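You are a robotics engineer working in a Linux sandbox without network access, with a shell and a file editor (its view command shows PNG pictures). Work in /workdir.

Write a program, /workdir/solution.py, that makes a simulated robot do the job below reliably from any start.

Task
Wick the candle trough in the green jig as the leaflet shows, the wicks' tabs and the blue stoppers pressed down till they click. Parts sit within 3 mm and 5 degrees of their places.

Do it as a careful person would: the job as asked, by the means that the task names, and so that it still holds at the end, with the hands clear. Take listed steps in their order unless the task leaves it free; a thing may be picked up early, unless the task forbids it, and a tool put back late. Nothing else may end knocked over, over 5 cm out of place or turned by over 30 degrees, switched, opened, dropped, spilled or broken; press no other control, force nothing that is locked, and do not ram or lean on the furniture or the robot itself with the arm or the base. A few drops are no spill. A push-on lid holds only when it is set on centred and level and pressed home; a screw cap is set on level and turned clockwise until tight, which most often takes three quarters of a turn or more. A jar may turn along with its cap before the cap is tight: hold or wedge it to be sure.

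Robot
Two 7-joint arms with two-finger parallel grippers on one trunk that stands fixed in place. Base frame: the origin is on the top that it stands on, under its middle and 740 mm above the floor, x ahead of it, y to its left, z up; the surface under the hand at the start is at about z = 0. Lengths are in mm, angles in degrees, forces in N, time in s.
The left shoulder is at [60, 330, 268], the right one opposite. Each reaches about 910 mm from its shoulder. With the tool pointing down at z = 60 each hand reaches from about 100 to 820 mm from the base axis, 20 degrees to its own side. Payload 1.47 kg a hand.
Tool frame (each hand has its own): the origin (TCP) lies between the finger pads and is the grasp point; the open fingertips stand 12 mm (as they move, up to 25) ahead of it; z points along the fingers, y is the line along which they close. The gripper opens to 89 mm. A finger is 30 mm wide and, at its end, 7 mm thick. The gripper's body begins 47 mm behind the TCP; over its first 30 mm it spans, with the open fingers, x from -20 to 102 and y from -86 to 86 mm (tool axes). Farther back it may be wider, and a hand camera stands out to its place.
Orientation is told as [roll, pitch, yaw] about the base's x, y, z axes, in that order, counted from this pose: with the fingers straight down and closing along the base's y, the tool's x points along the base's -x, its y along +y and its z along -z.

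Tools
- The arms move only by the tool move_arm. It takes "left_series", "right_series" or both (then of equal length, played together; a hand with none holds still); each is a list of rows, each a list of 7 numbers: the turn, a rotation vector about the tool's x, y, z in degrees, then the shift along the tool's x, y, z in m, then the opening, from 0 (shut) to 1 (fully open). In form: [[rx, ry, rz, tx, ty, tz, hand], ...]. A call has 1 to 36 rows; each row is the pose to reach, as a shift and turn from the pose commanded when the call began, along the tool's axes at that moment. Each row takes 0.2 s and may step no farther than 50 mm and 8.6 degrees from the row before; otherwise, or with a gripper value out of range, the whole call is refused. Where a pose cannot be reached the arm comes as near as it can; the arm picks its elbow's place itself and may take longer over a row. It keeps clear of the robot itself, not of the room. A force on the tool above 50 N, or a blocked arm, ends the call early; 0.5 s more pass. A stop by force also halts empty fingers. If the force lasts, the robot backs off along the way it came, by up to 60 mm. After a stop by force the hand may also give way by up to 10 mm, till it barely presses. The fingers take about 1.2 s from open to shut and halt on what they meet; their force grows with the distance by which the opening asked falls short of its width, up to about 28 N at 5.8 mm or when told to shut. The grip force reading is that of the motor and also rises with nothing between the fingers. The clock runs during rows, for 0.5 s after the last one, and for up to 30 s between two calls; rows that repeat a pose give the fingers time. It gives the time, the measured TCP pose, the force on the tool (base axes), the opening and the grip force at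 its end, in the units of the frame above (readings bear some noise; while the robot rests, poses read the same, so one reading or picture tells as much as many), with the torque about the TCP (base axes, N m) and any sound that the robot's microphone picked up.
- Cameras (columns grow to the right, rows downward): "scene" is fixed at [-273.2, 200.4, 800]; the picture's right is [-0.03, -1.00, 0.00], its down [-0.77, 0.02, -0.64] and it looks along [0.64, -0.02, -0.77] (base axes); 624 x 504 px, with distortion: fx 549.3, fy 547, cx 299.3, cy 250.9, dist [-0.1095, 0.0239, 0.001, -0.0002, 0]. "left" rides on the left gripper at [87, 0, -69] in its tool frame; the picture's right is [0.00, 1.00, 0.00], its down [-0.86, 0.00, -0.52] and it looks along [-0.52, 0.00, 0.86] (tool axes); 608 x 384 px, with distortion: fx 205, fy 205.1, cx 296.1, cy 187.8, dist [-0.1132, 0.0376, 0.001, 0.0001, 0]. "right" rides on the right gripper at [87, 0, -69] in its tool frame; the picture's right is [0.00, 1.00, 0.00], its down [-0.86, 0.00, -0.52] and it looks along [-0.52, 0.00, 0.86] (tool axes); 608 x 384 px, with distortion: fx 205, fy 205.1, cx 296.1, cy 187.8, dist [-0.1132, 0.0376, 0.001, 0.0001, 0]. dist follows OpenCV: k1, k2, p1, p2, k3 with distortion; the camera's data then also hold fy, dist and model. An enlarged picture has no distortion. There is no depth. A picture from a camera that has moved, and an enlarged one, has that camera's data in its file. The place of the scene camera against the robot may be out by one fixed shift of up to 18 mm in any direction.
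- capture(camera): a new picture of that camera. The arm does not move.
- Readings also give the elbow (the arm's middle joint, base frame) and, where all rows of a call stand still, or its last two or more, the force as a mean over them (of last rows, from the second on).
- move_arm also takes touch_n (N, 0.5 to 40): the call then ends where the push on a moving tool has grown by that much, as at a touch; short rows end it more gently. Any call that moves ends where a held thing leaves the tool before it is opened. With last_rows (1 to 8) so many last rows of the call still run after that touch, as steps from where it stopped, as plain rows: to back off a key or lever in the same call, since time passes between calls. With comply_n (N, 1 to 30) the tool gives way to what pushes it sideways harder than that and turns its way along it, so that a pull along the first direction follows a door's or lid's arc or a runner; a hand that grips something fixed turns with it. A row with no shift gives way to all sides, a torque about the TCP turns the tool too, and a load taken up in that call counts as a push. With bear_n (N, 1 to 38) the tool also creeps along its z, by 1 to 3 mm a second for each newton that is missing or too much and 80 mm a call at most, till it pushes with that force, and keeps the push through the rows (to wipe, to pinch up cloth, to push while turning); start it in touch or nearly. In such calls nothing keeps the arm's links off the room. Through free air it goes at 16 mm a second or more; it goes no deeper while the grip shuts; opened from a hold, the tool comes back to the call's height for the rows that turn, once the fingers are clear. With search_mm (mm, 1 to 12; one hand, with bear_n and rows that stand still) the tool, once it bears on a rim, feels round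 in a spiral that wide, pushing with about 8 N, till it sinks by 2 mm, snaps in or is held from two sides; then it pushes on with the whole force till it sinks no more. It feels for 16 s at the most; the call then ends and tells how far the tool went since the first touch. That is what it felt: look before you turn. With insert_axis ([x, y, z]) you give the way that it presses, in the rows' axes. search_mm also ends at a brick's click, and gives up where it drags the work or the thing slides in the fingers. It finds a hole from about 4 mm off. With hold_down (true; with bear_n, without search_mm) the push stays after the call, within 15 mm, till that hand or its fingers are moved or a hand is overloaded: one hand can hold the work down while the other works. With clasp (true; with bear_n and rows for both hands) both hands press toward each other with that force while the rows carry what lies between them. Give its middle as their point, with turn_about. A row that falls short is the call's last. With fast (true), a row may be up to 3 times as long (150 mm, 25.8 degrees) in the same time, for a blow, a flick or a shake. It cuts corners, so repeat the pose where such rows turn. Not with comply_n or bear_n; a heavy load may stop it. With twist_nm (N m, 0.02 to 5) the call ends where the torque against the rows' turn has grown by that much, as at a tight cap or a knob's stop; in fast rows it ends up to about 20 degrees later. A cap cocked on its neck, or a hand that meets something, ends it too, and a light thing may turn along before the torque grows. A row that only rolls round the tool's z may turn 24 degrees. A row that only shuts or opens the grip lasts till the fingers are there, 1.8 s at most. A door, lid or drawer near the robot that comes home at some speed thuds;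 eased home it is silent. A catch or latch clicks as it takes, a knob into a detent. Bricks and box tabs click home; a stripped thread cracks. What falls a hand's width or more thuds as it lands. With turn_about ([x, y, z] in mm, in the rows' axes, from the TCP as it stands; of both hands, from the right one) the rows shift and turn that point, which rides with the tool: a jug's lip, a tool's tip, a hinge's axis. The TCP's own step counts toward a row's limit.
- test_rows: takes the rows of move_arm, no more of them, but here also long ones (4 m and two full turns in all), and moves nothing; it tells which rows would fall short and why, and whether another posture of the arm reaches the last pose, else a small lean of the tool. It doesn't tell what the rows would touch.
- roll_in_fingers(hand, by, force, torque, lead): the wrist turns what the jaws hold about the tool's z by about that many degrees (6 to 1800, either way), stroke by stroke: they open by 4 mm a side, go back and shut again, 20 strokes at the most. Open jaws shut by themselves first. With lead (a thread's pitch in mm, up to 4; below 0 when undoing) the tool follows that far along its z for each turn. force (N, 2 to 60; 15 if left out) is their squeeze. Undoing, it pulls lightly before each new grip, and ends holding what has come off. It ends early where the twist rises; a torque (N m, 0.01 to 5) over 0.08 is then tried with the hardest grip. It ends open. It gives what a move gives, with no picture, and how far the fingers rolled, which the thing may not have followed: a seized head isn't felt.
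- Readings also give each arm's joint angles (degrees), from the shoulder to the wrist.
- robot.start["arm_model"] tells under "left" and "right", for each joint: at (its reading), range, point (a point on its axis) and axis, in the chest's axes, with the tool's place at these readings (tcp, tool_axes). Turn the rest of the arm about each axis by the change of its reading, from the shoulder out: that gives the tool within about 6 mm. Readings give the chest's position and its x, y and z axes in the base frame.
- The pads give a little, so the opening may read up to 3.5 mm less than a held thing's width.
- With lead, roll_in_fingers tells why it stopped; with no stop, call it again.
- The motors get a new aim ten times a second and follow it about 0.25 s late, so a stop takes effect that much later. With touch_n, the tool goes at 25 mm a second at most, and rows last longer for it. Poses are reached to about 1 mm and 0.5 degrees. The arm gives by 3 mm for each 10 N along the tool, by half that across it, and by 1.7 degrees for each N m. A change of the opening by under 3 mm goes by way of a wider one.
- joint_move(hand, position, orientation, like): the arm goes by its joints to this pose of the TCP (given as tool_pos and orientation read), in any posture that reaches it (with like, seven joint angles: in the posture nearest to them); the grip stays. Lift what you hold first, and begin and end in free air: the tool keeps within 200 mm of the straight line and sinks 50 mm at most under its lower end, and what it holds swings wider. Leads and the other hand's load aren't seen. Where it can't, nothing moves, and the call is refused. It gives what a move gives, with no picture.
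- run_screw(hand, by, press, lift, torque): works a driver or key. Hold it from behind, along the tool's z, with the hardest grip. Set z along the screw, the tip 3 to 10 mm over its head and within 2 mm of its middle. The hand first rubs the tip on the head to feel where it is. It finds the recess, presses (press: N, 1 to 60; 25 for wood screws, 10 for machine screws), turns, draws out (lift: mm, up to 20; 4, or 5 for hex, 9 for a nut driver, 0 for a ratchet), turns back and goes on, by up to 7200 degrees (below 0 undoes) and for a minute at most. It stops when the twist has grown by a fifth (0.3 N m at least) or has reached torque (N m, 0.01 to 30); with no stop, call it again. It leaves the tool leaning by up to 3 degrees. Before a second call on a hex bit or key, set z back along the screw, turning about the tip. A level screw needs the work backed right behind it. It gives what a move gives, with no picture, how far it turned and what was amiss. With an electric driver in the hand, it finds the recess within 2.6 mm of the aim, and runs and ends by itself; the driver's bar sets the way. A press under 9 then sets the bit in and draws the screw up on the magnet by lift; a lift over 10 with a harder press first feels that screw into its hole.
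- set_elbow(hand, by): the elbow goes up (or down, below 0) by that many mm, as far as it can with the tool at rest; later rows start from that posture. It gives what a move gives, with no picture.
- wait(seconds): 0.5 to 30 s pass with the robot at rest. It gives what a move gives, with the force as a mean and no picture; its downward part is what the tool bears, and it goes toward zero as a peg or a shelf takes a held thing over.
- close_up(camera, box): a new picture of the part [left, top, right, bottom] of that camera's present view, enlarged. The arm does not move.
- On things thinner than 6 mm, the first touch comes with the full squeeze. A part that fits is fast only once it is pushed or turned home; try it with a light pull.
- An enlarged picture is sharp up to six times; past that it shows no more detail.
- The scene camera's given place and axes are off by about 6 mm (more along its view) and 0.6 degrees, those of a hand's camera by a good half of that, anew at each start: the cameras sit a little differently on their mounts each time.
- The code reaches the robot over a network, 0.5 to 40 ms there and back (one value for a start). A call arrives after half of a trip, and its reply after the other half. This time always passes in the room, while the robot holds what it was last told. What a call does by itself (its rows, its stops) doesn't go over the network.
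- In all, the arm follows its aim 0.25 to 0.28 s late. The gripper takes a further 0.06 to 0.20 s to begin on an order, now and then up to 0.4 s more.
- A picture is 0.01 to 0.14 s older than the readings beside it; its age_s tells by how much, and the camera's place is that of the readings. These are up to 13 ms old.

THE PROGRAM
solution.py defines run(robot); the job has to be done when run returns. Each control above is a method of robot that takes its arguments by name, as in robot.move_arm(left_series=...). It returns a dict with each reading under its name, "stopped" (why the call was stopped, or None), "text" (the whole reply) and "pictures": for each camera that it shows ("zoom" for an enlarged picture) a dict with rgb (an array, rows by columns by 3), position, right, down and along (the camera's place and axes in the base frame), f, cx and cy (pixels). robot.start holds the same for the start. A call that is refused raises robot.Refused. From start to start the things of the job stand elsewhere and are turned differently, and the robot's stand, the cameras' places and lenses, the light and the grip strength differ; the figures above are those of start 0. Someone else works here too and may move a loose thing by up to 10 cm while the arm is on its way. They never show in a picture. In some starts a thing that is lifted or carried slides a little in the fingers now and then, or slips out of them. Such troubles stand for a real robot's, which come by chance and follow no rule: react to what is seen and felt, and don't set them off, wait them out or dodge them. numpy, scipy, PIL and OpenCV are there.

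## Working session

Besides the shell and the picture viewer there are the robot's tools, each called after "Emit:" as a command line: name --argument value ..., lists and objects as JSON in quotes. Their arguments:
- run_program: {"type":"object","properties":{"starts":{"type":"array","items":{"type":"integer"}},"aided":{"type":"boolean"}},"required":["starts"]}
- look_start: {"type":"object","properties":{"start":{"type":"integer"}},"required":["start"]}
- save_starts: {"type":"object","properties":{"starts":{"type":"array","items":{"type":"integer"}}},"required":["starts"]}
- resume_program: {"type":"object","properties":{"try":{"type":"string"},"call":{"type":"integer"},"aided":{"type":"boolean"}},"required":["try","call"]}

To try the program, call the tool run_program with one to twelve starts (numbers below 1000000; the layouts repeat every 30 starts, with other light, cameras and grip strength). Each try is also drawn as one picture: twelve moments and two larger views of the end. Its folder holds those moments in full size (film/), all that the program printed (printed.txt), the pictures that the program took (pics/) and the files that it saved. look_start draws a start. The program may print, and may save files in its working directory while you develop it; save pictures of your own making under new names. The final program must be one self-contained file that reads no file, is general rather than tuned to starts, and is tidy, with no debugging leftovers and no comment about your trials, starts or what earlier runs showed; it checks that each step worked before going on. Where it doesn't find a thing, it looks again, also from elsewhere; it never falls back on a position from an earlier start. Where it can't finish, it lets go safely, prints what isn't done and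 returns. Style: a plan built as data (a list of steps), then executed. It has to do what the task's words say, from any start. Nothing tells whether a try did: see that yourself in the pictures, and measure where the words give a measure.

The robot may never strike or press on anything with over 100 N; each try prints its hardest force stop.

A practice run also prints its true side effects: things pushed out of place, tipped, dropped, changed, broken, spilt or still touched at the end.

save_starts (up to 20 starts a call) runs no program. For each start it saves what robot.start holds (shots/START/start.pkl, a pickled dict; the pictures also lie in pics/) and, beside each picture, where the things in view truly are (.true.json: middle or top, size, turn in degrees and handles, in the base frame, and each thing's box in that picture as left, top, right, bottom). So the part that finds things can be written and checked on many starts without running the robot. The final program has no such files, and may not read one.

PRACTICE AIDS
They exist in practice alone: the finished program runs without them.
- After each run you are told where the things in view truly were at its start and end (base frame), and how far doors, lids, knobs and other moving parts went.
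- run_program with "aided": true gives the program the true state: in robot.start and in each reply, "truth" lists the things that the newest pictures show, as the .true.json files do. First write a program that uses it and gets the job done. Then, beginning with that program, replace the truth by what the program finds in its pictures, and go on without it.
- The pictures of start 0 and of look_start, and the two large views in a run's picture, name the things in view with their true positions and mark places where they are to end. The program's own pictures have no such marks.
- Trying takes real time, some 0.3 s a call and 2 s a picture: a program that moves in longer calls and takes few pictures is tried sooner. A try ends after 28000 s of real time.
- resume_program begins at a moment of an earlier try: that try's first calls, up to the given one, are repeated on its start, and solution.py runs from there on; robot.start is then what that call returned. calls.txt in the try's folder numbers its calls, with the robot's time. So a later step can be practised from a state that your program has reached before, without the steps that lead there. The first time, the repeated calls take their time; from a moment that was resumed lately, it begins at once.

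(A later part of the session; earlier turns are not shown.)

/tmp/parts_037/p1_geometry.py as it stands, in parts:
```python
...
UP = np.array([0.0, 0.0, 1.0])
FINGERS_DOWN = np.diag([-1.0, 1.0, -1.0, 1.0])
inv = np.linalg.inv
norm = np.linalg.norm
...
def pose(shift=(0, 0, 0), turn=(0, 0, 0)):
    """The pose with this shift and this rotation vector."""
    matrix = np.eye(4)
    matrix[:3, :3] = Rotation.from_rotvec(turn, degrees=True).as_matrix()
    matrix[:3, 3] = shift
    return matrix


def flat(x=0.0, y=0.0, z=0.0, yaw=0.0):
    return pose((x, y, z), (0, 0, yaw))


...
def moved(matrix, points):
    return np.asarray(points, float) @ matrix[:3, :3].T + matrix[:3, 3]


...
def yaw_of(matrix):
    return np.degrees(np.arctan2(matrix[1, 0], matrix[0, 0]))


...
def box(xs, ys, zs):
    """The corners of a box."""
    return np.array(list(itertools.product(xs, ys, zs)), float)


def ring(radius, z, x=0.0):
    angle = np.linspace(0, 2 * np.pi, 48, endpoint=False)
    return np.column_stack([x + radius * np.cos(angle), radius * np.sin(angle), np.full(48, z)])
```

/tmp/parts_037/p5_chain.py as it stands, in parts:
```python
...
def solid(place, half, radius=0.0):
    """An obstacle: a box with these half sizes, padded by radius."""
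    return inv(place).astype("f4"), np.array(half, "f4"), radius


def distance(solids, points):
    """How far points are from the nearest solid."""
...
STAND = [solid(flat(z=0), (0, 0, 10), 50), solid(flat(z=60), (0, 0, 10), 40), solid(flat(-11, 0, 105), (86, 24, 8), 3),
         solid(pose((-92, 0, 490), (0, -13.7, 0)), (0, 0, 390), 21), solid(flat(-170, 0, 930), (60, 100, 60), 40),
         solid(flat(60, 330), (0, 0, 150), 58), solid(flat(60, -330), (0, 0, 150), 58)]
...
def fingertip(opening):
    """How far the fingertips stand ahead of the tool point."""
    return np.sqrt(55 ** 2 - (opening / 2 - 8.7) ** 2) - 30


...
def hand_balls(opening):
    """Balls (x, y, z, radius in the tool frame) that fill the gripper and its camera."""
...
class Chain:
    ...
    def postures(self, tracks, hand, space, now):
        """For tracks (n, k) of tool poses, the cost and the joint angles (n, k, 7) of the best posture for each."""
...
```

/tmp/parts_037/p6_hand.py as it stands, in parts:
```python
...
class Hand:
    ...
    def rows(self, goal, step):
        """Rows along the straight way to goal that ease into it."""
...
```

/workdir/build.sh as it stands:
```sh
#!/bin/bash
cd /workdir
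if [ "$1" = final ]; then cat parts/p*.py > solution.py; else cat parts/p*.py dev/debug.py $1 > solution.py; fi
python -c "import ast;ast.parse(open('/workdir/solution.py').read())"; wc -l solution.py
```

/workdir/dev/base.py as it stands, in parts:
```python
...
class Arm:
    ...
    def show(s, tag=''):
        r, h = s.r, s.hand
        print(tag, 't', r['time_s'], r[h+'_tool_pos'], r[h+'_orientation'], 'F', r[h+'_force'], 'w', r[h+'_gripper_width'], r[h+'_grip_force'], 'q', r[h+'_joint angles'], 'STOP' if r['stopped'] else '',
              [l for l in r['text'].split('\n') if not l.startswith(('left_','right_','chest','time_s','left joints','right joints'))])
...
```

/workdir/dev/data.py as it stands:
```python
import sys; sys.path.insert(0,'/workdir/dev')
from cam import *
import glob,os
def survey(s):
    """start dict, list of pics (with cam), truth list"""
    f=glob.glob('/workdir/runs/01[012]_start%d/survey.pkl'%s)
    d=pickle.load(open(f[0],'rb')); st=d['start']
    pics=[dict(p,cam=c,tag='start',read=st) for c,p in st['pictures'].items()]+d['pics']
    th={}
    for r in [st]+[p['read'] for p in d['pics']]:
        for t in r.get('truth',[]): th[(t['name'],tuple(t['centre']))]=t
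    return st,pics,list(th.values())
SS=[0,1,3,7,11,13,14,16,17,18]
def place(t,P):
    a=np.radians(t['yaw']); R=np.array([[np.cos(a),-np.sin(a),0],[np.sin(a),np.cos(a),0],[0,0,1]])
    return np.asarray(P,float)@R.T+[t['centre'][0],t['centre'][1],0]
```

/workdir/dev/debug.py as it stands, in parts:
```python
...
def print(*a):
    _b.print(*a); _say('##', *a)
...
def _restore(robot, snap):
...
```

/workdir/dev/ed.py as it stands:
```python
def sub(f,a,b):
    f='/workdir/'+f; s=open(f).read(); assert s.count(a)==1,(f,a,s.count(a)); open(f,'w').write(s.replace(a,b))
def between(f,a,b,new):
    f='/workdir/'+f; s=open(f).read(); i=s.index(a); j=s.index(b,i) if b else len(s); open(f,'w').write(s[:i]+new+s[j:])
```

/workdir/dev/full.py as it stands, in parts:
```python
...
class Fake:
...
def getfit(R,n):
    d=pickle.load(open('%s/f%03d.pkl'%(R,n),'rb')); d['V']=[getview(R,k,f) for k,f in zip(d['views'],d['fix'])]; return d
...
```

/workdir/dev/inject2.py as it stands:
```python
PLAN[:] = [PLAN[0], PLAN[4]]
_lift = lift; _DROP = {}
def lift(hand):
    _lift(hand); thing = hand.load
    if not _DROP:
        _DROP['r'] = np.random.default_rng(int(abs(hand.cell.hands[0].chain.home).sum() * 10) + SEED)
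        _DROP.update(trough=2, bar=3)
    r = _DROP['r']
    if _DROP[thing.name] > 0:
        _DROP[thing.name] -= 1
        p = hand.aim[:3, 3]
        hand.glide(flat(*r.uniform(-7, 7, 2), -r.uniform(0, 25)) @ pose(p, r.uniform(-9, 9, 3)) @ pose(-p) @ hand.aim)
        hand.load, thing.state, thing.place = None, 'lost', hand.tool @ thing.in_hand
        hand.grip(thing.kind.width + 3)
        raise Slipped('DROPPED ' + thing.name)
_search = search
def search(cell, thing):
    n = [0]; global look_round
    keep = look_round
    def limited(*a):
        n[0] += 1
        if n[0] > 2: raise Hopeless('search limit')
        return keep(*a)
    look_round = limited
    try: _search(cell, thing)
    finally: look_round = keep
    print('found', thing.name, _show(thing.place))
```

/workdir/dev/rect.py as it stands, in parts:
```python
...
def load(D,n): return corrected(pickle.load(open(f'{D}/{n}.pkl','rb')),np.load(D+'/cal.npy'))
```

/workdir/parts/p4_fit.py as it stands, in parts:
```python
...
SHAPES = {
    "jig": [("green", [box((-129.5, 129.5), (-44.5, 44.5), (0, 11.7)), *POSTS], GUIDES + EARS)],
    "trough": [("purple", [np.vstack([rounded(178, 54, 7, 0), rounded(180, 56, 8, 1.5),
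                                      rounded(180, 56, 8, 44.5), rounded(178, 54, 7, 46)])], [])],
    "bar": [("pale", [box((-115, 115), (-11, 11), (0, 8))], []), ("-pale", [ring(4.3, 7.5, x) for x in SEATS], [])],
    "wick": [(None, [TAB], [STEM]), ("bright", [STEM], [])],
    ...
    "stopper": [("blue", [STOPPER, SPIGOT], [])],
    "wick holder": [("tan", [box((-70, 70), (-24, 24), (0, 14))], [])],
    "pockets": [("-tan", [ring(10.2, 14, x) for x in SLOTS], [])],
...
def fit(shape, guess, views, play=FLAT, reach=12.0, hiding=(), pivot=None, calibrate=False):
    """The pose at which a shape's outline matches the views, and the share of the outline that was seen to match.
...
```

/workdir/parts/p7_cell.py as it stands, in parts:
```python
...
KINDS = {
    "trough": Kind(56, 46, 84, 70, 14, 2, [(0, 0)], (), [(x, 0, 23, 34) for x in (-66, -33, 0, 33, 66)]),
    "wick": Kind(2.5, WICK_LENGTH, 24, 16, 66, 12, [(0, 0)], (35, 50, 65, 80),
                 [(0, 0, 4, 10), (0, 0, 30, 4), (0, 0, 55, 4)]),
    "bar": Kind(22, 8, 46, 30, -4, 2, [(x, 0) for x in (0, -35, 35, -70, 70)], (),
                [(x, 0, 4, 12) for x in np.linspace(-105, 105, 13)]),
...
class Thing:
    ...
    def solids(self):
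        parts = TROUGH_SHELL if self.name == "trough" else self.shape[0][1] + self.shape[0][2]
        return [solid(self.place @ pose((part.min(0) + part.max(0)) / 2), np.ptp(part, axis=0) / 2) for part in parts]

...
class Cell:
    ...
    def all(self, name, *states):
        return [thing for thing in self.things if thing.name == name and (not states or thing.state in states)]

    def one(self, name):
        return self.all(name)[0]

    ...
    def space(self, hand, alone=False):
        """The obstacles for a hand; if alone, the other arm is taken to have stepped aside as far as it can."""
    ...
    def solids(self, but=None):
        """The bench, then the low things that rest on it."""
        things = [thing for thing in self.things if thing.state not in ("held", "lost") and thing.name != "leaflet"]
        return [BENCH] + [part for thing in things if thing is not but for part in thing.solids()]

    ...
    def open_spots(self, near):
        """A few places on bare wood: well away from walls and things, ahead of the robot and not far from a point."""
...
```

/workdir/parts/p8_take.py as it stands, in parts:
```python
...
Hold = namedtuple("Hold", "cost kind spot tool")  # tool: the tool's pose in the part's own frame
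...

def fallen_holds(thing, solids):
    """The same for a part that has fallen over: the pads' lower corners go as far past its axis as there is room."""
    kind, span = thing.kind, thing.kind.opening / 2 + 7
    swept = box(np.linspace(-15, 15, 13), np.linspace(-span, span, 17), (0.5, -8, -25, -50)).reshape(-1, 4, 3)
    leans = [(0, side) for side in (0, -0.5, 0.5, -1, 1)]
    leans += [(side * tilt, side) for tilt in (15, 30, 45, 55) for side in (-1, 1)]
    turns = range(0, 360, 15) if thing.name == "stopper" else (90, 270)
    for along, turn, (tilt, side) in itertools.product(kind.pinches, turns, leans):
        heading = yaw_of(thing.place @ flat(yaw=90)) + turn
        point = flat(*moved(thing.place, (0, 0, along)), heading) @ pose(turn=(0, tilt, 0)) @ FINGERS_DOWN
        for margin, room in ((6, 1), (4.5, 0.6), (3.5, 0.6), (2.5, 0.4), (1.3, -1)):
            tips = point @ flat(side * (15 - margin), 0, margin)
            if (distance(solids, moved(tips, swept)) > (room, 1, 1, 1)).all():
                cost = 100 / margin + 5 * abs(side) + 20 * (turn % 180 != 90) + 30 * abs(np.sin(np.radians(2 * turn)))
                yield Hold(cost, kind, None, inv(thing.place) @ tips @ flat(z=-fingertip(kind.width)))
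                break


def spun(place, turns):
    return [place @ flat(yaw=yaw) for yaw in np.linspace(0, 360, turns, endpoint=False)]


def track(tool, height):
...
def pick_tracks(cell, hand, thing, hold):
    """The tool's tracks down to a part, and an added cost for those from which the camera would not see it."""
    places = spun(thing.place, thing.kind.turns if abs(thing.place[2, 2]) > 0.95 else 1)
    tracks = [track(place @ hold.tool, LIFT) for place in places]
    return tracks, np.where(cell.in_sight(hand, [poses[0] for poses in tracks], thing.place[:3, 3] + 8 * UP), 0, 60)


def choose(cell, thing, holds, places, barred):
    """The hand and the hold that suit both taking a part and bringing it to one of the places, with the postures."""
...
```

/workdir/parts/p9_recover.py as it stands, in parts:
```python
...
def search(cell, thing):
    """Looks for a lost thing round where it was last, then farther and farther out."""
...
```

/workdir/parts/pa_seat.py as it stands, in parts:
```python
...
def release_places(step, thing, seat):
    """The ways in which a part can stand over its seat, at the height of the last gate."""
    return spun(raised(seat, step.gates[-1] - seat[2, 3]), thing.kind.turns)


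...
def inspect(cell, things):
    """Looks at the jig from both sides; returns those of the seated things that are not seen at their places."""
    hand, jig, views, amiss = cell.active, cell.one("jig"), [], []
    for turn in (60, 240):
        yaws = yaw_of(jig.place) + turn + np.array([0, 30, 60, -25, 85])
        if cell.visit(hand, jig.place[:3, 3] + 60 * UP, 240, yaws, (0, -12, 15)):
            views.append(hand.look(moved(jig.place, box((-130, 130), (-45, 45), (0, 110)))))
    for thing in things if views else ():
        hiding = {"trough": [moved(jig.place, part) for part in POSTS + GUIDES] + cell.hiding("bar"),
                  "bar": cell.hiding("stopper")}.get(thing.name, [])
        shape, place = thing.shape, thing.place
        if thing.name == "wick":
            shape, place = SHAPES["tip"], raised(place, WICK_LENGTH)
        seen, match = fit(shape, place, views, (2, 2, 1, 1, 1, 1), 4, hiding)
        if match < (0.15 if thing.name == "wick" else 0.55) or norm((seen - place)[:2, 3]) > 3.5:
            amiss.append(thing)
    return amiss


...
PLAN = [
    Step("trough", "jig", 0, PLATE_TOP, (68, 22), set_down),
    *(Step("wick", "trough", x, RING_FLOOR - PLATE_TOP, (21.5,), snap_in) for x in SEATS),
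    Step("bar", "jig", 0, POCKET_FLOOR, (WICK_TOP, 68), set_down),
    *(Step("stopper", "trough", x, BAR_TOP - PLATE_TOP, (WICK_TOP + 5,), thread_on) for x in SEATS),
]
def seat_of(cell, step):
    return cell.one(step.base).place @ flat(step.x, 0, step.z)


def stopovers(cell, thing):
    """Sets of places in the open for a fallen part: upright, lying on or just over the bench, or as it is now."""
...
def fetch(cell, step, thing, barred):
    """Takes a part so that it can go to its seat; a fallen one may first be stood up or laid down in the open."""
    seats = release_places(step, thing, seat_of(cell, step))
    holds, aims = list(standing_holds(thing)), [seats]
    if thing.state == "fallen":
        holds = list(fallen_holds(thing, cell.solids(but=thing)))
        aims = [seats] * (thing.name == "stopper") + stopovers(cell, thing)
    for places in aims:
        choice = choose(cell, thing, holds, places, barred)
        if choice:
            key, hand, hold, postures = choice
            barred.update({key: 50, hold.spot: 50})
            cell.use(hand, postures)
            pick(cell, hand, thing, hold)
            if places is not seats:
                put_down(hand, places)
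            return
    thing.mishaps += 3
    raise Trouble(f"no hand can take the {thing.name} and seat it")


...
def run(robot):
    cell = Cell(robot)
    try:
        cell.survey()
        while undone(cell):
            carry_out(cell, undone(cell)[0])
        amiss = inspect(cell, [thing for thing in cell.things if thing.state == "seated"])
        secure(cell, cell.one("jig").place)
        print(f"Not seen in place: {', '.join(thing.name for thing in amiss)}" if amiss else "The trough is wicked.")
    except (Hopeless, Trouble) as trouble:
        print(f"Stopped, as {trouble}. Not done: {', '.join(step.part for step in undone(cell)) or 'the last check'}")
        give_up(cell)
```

```bash
cd /workdir && cat > dev/t_fallen.py <<'E'
"""how often can a wick/stopper that fell near its holder be taken:  seed N name"""
exec(open('/workdir/dev/full.py').read())
def cell_of(s):
    f=[g for k in (s,s+30,s+60,s+90,s+120) for g in glob.glob('/workdir/runs/03?_start%d/s01[0-9].pkl'%k)]
    if not f: return None
    snap=pickle.load(open(sorted(f)[-1],'rb')); cell=_restore(Fake(snap['start']),snap)
    for h in cell.hands: h.joints=h.chain.solve(h.aim[None],h.joints[None],40)[0][0]; h.tool=h.aim
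    return cell
def solve(cell,step,thing):
    seats=release_places(step,thing,seat_of(cell,step))
    holds=list(fallen_holds(thing,cell.solids(but=thing)))
    for k,places in enumerate([seats]*(thing.name=='stopper')+stopovers(cell,thing)):
        c=choose(cell,thing,holds,places,Counter())
        if c: return k,c
def cases(seed,N,name):
    rng=np.random.default_rng(seed)
    for s in range(20):
        cell=cell_of(s)
        if not cell: continue
        parts=cell.all(name); H=cell.one(name+' holder')
        for k in range(N):
            thing=parts[rng.integers(3)]; P0=thing.place
            for o in parts: o.state='held'
            for _ in range(200):
                a,b=rng.uniform(0,360,2); r=rng.uniform(15,70)
                if name=='wick':
                    if rng.random()<0.3: P=flat(*P0[:2,3],13,a)@pose(turn=(0,rng.choice([68,80,92]),0)); pts=[(0,0,z) for z in range(25,91,5)]
                    else: P=flat(*P0[:2,3],9.6,b)@flat(r,0,0,a)@pose(turn=(0,95,0)); pts=[(0,0,z) for z in range(0,91,5)]+list(ring(9,0)[::8]*(0,1,1))
                    need=0.5
                else:
                    P=flat(*P0[:2,3],7.5,b)@flat(r,0,0,a)@pose(turn=(0,90,0)); pts=[(0,0,5)]; need=9
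                C=moved(P,pts); L=cell.one('leaflet').place
                if distance(cell.solids()[1:]+STAND+cell.walls+[solid(L,(210,96,200))],C).min()>need and (abs(moved(inv(cell.bench),C)[:,:2])<cell.half).all(): break
            thing.place,thing.state=P,'fallen'
            yield s,k,cell,thing
            thing.place=P0
if __name__=='__main__':
    name=sys.argv[3]; step=[st for st in PLAN if st.part==name][0]; res=Counter(); only=sys.argv[4:] 
    for s,k,cell,thing in cases(int(sys.argv[1]),int(sys.argv[2]),name):
        if only and '%d.%d'%(s,k) not in only: continue
        t0=time.time(); r=solve(cell,step,thing); res[r and r[0]]+=1
        if not r or only:
            C=moved(thing.place,[(0,0,z) for z in (0,45,90)] if name=='wick' else [(0,0,5)])
            print('%d.%d'%(s,k),r and r[0],np.round(C[[0,-1]]).astype(int).tolist(),'stand',distance(STAND,C+60*UP).round(),'large',distance(cell.space(cell.hands[0],True).large[:-1],C+60*UP).round(),'small',distance(cell.solids(but=thing)[1:],C).round(),'%.0fs'%(time.time()-t0),flush=True)
    print(res)
E
export OMP_NUM_THREADS=1 OPENBLAS_NUM_THREADS=1; (timeout 550 python dev/t_fallen.py 1 8 wick > /tmp/fw1.txt 2>&1 &  timeout 550 python dev/t_fallen.py 1 8 stopper > /tmp/fs1.txt 2>&1; wait); cat /tmp/fw1.txt /tmp/fs1.txt
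```

```text
0.2 None [[171, -80, 10], [244, -28, 2]] stand [112. 136. 169.] large [49. 39. 33.] small [11. 35. 58.] 27s
0.6 None [[123, -136, 10], [194, -81, 2]] stand [122. 120. 133.] large [96. 55. 28.] small [25. 10. 32.] 9s
1.3 None [[605, -321, 10], [554, -247, 2]] stand [487. 463. 443.] large [125.  98.  87.] small [16.  9.  3.] 3s
3.5 None [[118, 18, 10], [34, 50, 2]] stand [48. 30. 21.] large [220. 261. 303.] small [22. 36. 39.] 29s
3.6 None [[98, 28, 10], [45, -45, 2]] stand [33. 28. 23.] large [240. 242. 246.] small [42. 35. 40.] 26s
8.0 None [[125, -52, 13], [68, 9, 47]] stand [59. 19. -9.] large [283. 314. 348.] small [-1. 21. 61.] 24s
9.1 None [[112, 40, 10], [53, -27, 2]] stand [46. 29. 19.] large [227. 234. 249.] small [20. 53. 90.] 29s
```

```bash
cd /workdir && sed -i 's/(35, 50, 65, 80),/(20, 35, 50, 65, 80),/' parts/p7_cell.py && export OMP_NUM_THREADS=1 OPENBLAS_NUM_THREADS=1; (timeout 550 python dev/t_fallen.py 1 8 wick 0.2 0.6 1.3 3.5 > /tmp/fw1.txt 2>&1 &  timeout 550 python dev/t_fallen.py 1 8 wick 3.6 8.0 9.1 > /tmp/fs1.txt 2>&1; wait); cat /tmp/fw1.txt /tmp/fs1.txt
```

```text
0.2 None [[171, -80, 10], [244, -28, 2]] stand [112. 136. 169.] large [49. 39. 33.] small [11. 35. 58.] 35s
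0.6 None [[123, -136, 10], [194, -81, 2]] stand [122. 120. 133.] large [96. 55. 28.] small [25. 10. 32.] 11s
1.3 None [[605, -321, 10], [554, -247, 2]] stand [487. 463. 443.] large [125.  98.  87.] small [16.  9.  3.] 3s
3.5 1 [[118, 18, 10], [34, 50, 2]] stand [48. 30. 21.] large [220. 261. 303.] small [22. 36. 39.] 12s
Counter({None: 3, 1: 1})
3.6 None [[98, 28, 10], [45, -45, 2]] stand [33. 28. 23.] large [240. 242. 246.] small [42. 35. 40.] 38s
8.0 1 [[125, -52, 13], [68, 9, 47]] stand [59. 19. -9.] large [283. 314. 348.] small [-1. 21. 61.] 10s
9.1 1 [[112, 40, 10], [53, -27, 2]] stand [46. 29. 19.] large [227. 234. 249.] small [20. 53. 90.] 12s
Counter({1: 2, None: 1})
```

```bash
cd /workdir && cat > /tmp/a.py <<'E'
import sys
sys.argv=['x']
src=open('/workdir/dev/t_fallen.py').read(); exec(src[:src.index("if __name__")])
for s,k,cell,w in cases(1,8,'wick'):
    if '%d.%d'%(s,k) not in ('0.2','0.6','1.3','3.6'): continue
    print(s,k,show(cell.one('leaflet').place),show(cell.one('wick holder').place),show(cell.bench),cell.half,len(cell.walls))
    holds=list(fallen_holds(w,cell.solids(but=w))); rows=[]
    for h in holds:
        T=w.place@h.tool; B=hand_balls(24); out=[]
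        tracks,extra=pick_tracks(cell,cell.hands[0],w,h); sp=cell.space(cell.hands[0],True)
        d=[min((distance(S,moved(t,B[:,:3]))-B[:,3]).min() for t in tracks[0]) for S in (STAND,sp.large[:-1],sp.small)]
        for hand in cell.hands:
            c,j=hand.chain.postures(np.array(tracks),B,cell.space(hand,True),None); out.append(c.min())
        rows.append((min(d[0]-4,d[1]-4,d[2]+2),'%.0f'%h.cost,np.round(T[:3,3]),'z',T[:3,2],'x',T[:3,0],np.array(out),np.round(d)))
    rows.sort(key=lambda r:(np.isinf(r[-2]).all(),-r[0]))
    print(len(rows))
    for r in rows[:4]: print('  ',*r[1:])
    print('  spots',np.round(cell.open_spots(w.place[:3,3])).tolist())
    if s>3: break
E
python /tmp/a.py
```

```text
0 2 [427.4  -11.09   0.  ] yaw -137.85 lean 0.00 [148. -44.   0.] yaw 68.00 lean 0.00 [353.65 165.1    0.  ] yaw 45.28 lean 0.00 [625.07 405.98] 2
118
   27 [179. -75.  28.] z [ 0.66  0.48 -0.57] x [0.46 0.34 0.82] [inf inf] [33. -7. -1.]
   27 [182. -73.  29.] z [ 0.57  0.42 -0.71] x [0.57 0.42 0.71] [inf inf] [37. -7. -1.]
   27 [182. -73.  29.] z [ 0.57  0.42 -0.71] x [-0.57 -0.42 -0.71] [inf inf] [37. -7. -1.]
   27 [186. -69.  30.] z [ 0.4   0.29 -0.87] x [0.7  0.51 0.5 ] [inf inf] [45. -7. -0.]
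  spots [[280.0, 480.0, 0.0], [240.0, 280.0, 0.0], [700.0, 320.0, 0.0], [380.0, 560.0, 0.0]]
0 6 [427.4  -11.09   0.  ] yaw -137.85 lean 0.00 [148. -44.   0.] yaw 68.00 lean 0.00 [353.65 165.1    0.  ] yaw 45.28 lean 0.00 [625.07 405.98] 2
28
   82 [174. -96.  31.] z [ 0.39  0.31 -0.87] x [0.68 0.53 0.5 ] [inf inf] [50. -2. -2.]
   82 [174. -96.  31.] z [ 0.39  0.31 -0.87] x [-0.68 -0.53 -0.5 ] [inf inf] [50. -2. -2.]
   82 [180. -92.  30.] z [ 0.2   0.16 -0.97] x [-0.76 -0.6  -0.26] [inf inf] [55. -5. -1.]
   82 [180. -92.  30.] z [ 0.2   0.16 -0.97] x [0.76 0.6  0.26] [inf inf] [55. -5. -1.]
  spots [[280.0, 480.0, 0.0], [240.0, -380.0, 0.0], [240.0, 280.0, 0.0], [180.0, -180.0, 0.0]]
1 3 [547.97  19.81   0.  ] yaw -48.53 lean 0.00 [ 556. -312.    0.] yaw 116.00 lean 0.00 [ 317.4  -148.16    0.  ] yaw 44.65 lean 0.00 [416.36 627.85] 2
0
  spots [[480.0, -380.0, 0.0], [400.0, -480.0, 0.0], [640.0, -420.0, 0.0], [280.0, -500.0, 0.0]]
3 6 [463.57 -23.36   0.  ] yaw -122.22 lean 0.00 [152. -12.   0.] yaw 44.00 lean 0.00 [360. 176.   0.] yaw 45.00 lean 0.00 [626.25 405.64] 2
130
   27 [92. 20. 28.] z [-0.48 -0.66 -0.57] x [-0.34 -0.46  0.82] [inf inf] [ -3. 168.   3.]
   27 [90. 17. 29.] z [-0.42 -0.57 -0.71] x [-0.42 -0.57  0.71] [inf inf] [ -4. 171.   4.]
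   34 [84.  8. 28.] z [-0.48 -0.66 -0.57] x [-0.34 -0.46  0.82] [inf inf] [ -5. 169.   4.]
   27 [87. 12. 30.] z [-0.3  -0.4  -0.87] x [-0.51 -0.7   0.5 ] [inf inf] [ -6. 175.   4.]
  spots [[320.0, 380.0, 0.0], [260.0, 500.0, 0.0], [240.0, 280.0, 0.0], [500.0, 400.0, 0.0]]
```

```bash
cd /workdir && cat > /tmp/e.py <<'E'
exec(open('/workdir/dev/ed.py').read())
between('parts/p8_take.py','def fallen_holds','def spun','''def fallen_holds(thing, solids):
    """The same for a part that has fallen over: the pads' lower corners go as far past its axis as there is room."""
    kind = KINDS[thing.name]
    leans = [(0, side) for side in (0, -0.5, 0.5, -1, 1)]
    leans += [(side * tilt, side) for tilt in (15, 30, 45, 55) for side in (-1, 1)]
    turns = range(0, 360, 15) if thing.name == "stopper" else (90, 270)
    grips = [(opening, margin, room) for margin, room in ((6, 1), (4.5, 0.6), (3.5, 0.6), (2.5, 0.4), (1.3, -1))
             for opening in (kind.opening, kind.width + 7)]
    for along, turn, (tilt, side) in itertools.product(kind.pinches, turns, leans):
        heading = yaw_of(thing.place @ flat(yaw=90)) + turn
        point = flat(*moved(thing.place, (0, 0, along)), heading) @ pose(turn=(0, tilt, 0)) @ FINGERS_DOWN
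        for opening, margin, room in grips:
            tips = point @ flat(side * (15 - margin), 0, margin)
            swept = box(np.linspace(-15, 15, 13), np.linspace(-1, 1, 17) * (opening / 2 + 7), (0.5, -8, -25, -50))
            if (distance(solids, moved(tips, swept)).reshape(-1, 4) > (room, 1, 1, 1)).all():
                cost = 100 / margin + 5 * abs(side) + 20 * (turn % 180 != 90) + 30 * abs(np.sin(np.radians(2 * turn)))
                tool = inv(thing.place) @ tips @ flat(z=-fingertip(kind.width))
                yield Hold(cost + 15 * (opening < kind.opening), kind._replace(opening=opening), None, tool)
                break


''')
sub('parts/pa_seat.py','''    thing.mishaps += 3
''','''    thing.state, thing.mishaps = "lost", thing.mishaps + 3  # it may have settled otherwise by now
''')
E
python /tmp/e.py; sed -n '/^def fallen_holds/,/^def track/p' parts/p8_take.py | tail -12; export OMP_NUM_THREADS=1 OPENBLAS_NUM_THREADS=1; timeout 550 python dev/t_fallen.py 1 8 wick 0.2 0.6 1.3 3.6; grep -n "fit\|##" runs/040_start247/log.txt | tail -12 | cut -c1-160
```

```text
            if (distance(solids, moved(tips, swept)).reshape(-1, 4) > (room, 1, 1, 1)).all():
                cost = 100 / margin + 5 * abs(side) + 20 * (turn % 180 != 90) + 30 * abs(np.sin(np.radians(2 * turn)))
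                tool = inv(thing.place) @ tips @ flat(z=-fingertip(kind.width))
                yield Hold(cost + 15 * (opening < kind.opening), kind._replace(opening=opening), None, tool)
                break


def spun(place, turns):
    return [place @ flat(yaw=yaw) for yaw in np.linspace(0, 360, turns, endpoint=False)]


def track(tool, height):
0.2 None [[171, -80, 10], [244, -28, 2]] stand [112. 136. 169.] large [49. 39. 33.] small [11. 35. 58.] 15s
0.6 1 [[123, -136, 10], [194, -81, 2]] stand [122. 120. 133.] large [96. 55. 28.] small [25. 10. 32.] 3s
1.3 None [[605, -321, 10], [554, -247, 2]] stand [487. 463. 443.] large [125.  98.  87.] small [16.  9.  3.] 3s
3.6 None [[98, 28, 10], [45, -45, 2]] stand [33. 28. 23.] large [240. 242. 246.] small [42. 35. 40.] 15s
Counter({None: 3, 1: 1})
283: 527   fit043 tip q0.81 [146.62  22.35 106.87] y45.3 l0.0 d [-0.66  0.05 -0.13] 
295: 537 ## POP at call 369
325: 573   fit044 trough q0.99 [186.31  62.07  11.05] y-134.5 l2.6 d [ 0.37  0.64 -0.95] 
326: 574   fit045 bar q0.98 [185.57  60.79  59.34] y45.2 l0.8 d [-0.54 -0.42  1.34] 
327: 574   fit046 tip q0.78 [223.24 101.11 107.13] y-104.7 l0.0 d [-1.36  0.56  0.13] 
328: 574   fit047 tip q0.80 [186.4   65.21 106.79] y-104.7 l0.1 d [ 0.46  3.79 -0.21] 
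329: 574   fit048 tip q0.50 [147.14  22.29 107.08] y-134.7 l0.0 d [-0.15 -0.    0.08] 
330: 574   fit049 stopper q0.88 [224.88  99.88  66.13] y-104.6 l0.1 d [-0.08 -0.01  0.13] 
331: 574   fit050 stopper q0.85 [186.28  60.53  66.25] y-104.7 l0.2 d [ 0.24 -0.53  0.25] 
332: 574   fit051 stopper q0.86 [147.7   21.83  65.9 ] y45.4 l0.1 d [ 1.08 -0.51 -0.1 ] 
333: 574 ## Not seen in place: wick
334: 574 ## real time 574
```

```bash
cd /workdir && cat > /tmp/a.py <<'E'
exec(open('/workdir/dev/full.py').read())
import re
rows=[]
for R in sorted(glob.glob('runs/039_*')+glob.glob('runs/040_*')):
    L=[l for l in open(R+'/log.txt') if ' fit' in l][-8:]
    if 'trough' not in L[0]: continue
    for l in L:
        if ' tip ' not in l: continue
        n=int(re.search(r'fit(\d+)',l)[1]); d=getfit(R,n); out=[]
        for g in (d['guess'],):
            for play,reach in (((2,2,1,1,1,1),4),((1,1,1,0,0,0),2.5)):
                P,q=fit(SHAPES['tip'],g,d['V'],play,reach); out+=[q,norm((P-g)[:2,3]),(P-g)[2,3]]
        ax=flat(yaw=yaw_of(getfit(R,int(re.search(r'fit(\d+)',L[0])[1]))['guess']))[:3,0]
        g=flat(*(25*ax))@d['guess']; P,q=fit(SHAPES['tip'],g,d['V'],(1,1,1,0,0,0),2.5); out+=[q]
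        rows.append(out)
A=np.array(rows); print(len(A))
for p in (0,5,25,50,75,95,100): print(p,np.percentile(A,p,axis=0))
E
python /tmp/a.py
```

```text
69
0 [ 0.25  0.07 -0.26  0.25  0.01 -0.32  0.  ]
5 [ 0.44  0.19 -0.16  0.37  0.07 -0.18  0.  ]
25 [ 0.6   0.51 -0.01  0.6   0.16 -0.04  0.2 ]
50 [0.79 0.69 0.07 0.75 0.47 0.04 0.35]
75 [0.9  1.06 0.16 0.89 0.61 0.1  0.42]
95 [0.98 1.42 0.32 1.   0.85 0.36 0.54]
100 [1.   3.82 0.6  1.   1.12 0.51 0.71]
```

```bash
cd /workdir && cat > /tmp/e.py <<'E'
exec(open('/workdir/dev/ed.py').read())
between('parts/pa_seat.py','''        shape, place = thing.shape, thing.place
''','''    return amiss''','''        seen, match = fit(thing.shape, thing.place, views, (2, 2, 1, 1, 1, 1), 4, hiding)
        if match < 0.55 or norm((seen - thing.place)[:2, 3]) > 3.5:
            amiss.append(thing)
''')
sub('parts/pa_seat.py','''        amiss = inspect(cell, [thing for thing in cell.things if thing.state == "seated"])
''','''        amiss = inspect(cell, [thing for thing in cell.things if thing.kind and thing.name != "wick"])
''')
E
python /tmp/e.py; sed -n '/^def inspect/,/^# ---/p' parts/pa_seat.py; cat dev/mix.py; ls dev; cat dev/inj*small*.py 2>/dev/null | head -50
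```

```text
def inspect(cell, things):
    """Looks at the jig from both sides; returns those of the seated things that are not seen at their places."""
    hand, jig, views, amiss = cell.active, cell.one("jig"), [], []
    for turn in (60, 240):
        yaws = yaw_of(jig.place) + turn + np.array([0, 30, 60, -25, 85])
        if cell.visit(hand, jig.place[:3, 3] + 60 * UP, 240, yaws, (0, -12, 15)):
            views.append(hand.look(moved(jig.place, box((-130, 130), (-45, 45), (0, 110)))))
    for thing in things if views else ():
        hiding = {"trough": [moved(jig.place, part) for part in POSTS + GUIDES] + cell.hiding("bar"),
                  "bar": cell.hiding("stopper")}.get(thing.name, [])
        seen, match = fit(thing.shape, thing.place, views, (2, 2, 1, 1, 1, 1), 4, hiding)
        if match < 0.55 or norm((seen - thing.place)[:2, 3]) > 3.5:
            amiss.append(thing)
    return amiss


# ---------------------------------------------------------------- the plan
"""mix.py start=mode ... : builds a debug solution that picks its injector by the start"""
import sys,pickle,glob,subprocess,numpy as np
def key(s):
    f=glob.glob('/workdir/shots/%d/start.pkl'%s)
    st=pickle.load(open(f[0],'rb')) if f else pickle.load(open(sorted(glob.glob('/workdir/runs/*_start%d/s01*.pkl'%s))[-1],'rb'))['start']
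    return int(round(10*(abs(np.array(st['left_joint angles'])).sum()+3*abs(np.array(st['right_joint angles'])).sum())+100*st['pictures']['scene']['f']))
def force(cond): return "PLAN[:]=[PLAN[0],PLAN[1],PLAN[4]]\n_sh=standing_holds\ndef standing_holds(t): return [h._replace(cost=h.cost+(0 if t.name!='trough' or (%s) else 900)) for h in _sh(t)]\n"%cond
MODES=dict(none='',wall=force('h.spot[1] and not h.spot[0]'),wall30=force('h.spot[1] and abs(h.spot[0])==30'),wall60=force('h.spot[1] and abs(h.spot[0])==60'),off60=force('abs(h.spot[0])==60 and not h.spot[1]'))
for k in range(1,9):
    MODES['small%d'%k]='SEED=%d\n'%k+open('/workdir/dev/inject.py').read(); MODES['long%d'%k]='SEED=%d\n'%k+open('/workdir/dev/inject2.py').read()
T={key(int(a.split('=')[0])):MODES[a.split('=')[1]] for a in sys.argv[1:]}
assert len(T)==len(sys.argv)-1
open('/tmp/inj.py','w').write('''
_MODES=%r
_run2=run
def run(robot):
    st=robot.start; k=10*(abs(np.array(st['left_joint angles'])).sum()+3*abs(np.array(st['right_joint angles'])).sum())+100*st['pictures']['scene']['f']
    best=min(_MODES,key=lambda m:abs(m-k))
    if abs(best-k)<30: exec(_MODES[best],globals())
    _say('## mode',abs(best-k),_MODES[best][:40].replace(chr(10),' '))
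    _run2(robot)
'''%T)
subprocess.run(['/workdir/build.sh','/tmp/inj.py']); print(sorted(T))
base.py
cam.py
coarse.pkl
conv.py
data.py
debug.py
drop.py
e1.py
e2.py
e3.py
e4.py
e5.py
e6.py
e7.py
ed.py
full.py
inject.py
inject2.py
kin.py
lg.sh
lib.py
m1.py
m2.py
m3.py
mini.py
mix.py
ov.py
perview.py
rect.py
resume.py
t_cast.py
t_cost.py
t_ends.py
t_fallen.py
t_fit.py
t_kin.py
t_moved.py
t_ov.py
t_plan.py
t_rob.py
t_search.py
t_stray.py
t_survey.py
top.py
woodcal.py
```

```bash
cd /workdir && cat dev/inject.py; python dev/mix.py 218=none 98=small3 68=small4 93=small5 63=none 99=small6 69=small7 90=small8 60=small1 91=small2 2>&1 | tail -3; ls shots | tr '\n' ' '
```

```text
_pick = pick; _DROP = {}
def pick(cell, hand, thing, hold):
    _pick(cell, hand, thing, hold)
    if not _DROP:
        _DROP['r'] = r = np.random.default_rng(int(abs(cell.hands[0].chain.home).sum() * 10) + SEED)
        _DROP.update(wick=r.integers(3), stopper=r.integers(3))
    r = _DROP['r']
    if thing.name in _DROP:
        _DROP[thing.name] -= 1
        if _DROP[thing.name] == -1:
            p = hand.aim[:3, 3]
            hand.glide(flat(*r.uniform(-7, 7, 2), -r.uniform(10, 45)) @ pose(p, r.uniform(-6, 6, 3)) @ pose(-p) @ hand.aim)
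            hand.load, thing.state, thing.place = None, 'lost', hand.tool @ thing.in_hand
            hand.grip(thing.kind.opening)
            raise Slipped('DROPPED ' + thing.name)
    st=pickle.load(open(f[0],'rb')) if f else pickle.load(open(sorted(glob.glob('/workdir/runs/*_start%d/s01*.pkl'%s))[-1],'rb'))['start']
                                                               ~~~~~~~~~~~~~~~~~~~~~~~~~~~~~~~~~~~~~~~~~~~~~~~~~~~~~~~^^^^
IndexError: list index out of range
0 1 101 102 103 104 105 106 107 108 109 11 12 120 121 13 14 15 16 17 18 19 2 3 4 5 6 60 61 62 64 65 66 67 68 69 7 71 72 73 74 75 76 77 78 79 8 9 90 91 92 93 94 95 96 97 98 99 
```

```bash
cd /workdir && python dev/mix.py 218=none 98=small3 68=small4 93=small5 99=small6 69=small7 90=small8 60=small1 91=small2 61=small3 62=small4 94=small5 2>&1 | tail -3
```

```text
1805 solution.py
[68216, 68898, 70481, 72546, 76826, 78097, 78151, 78316, 78480, 80064, 80588, 81245]
```

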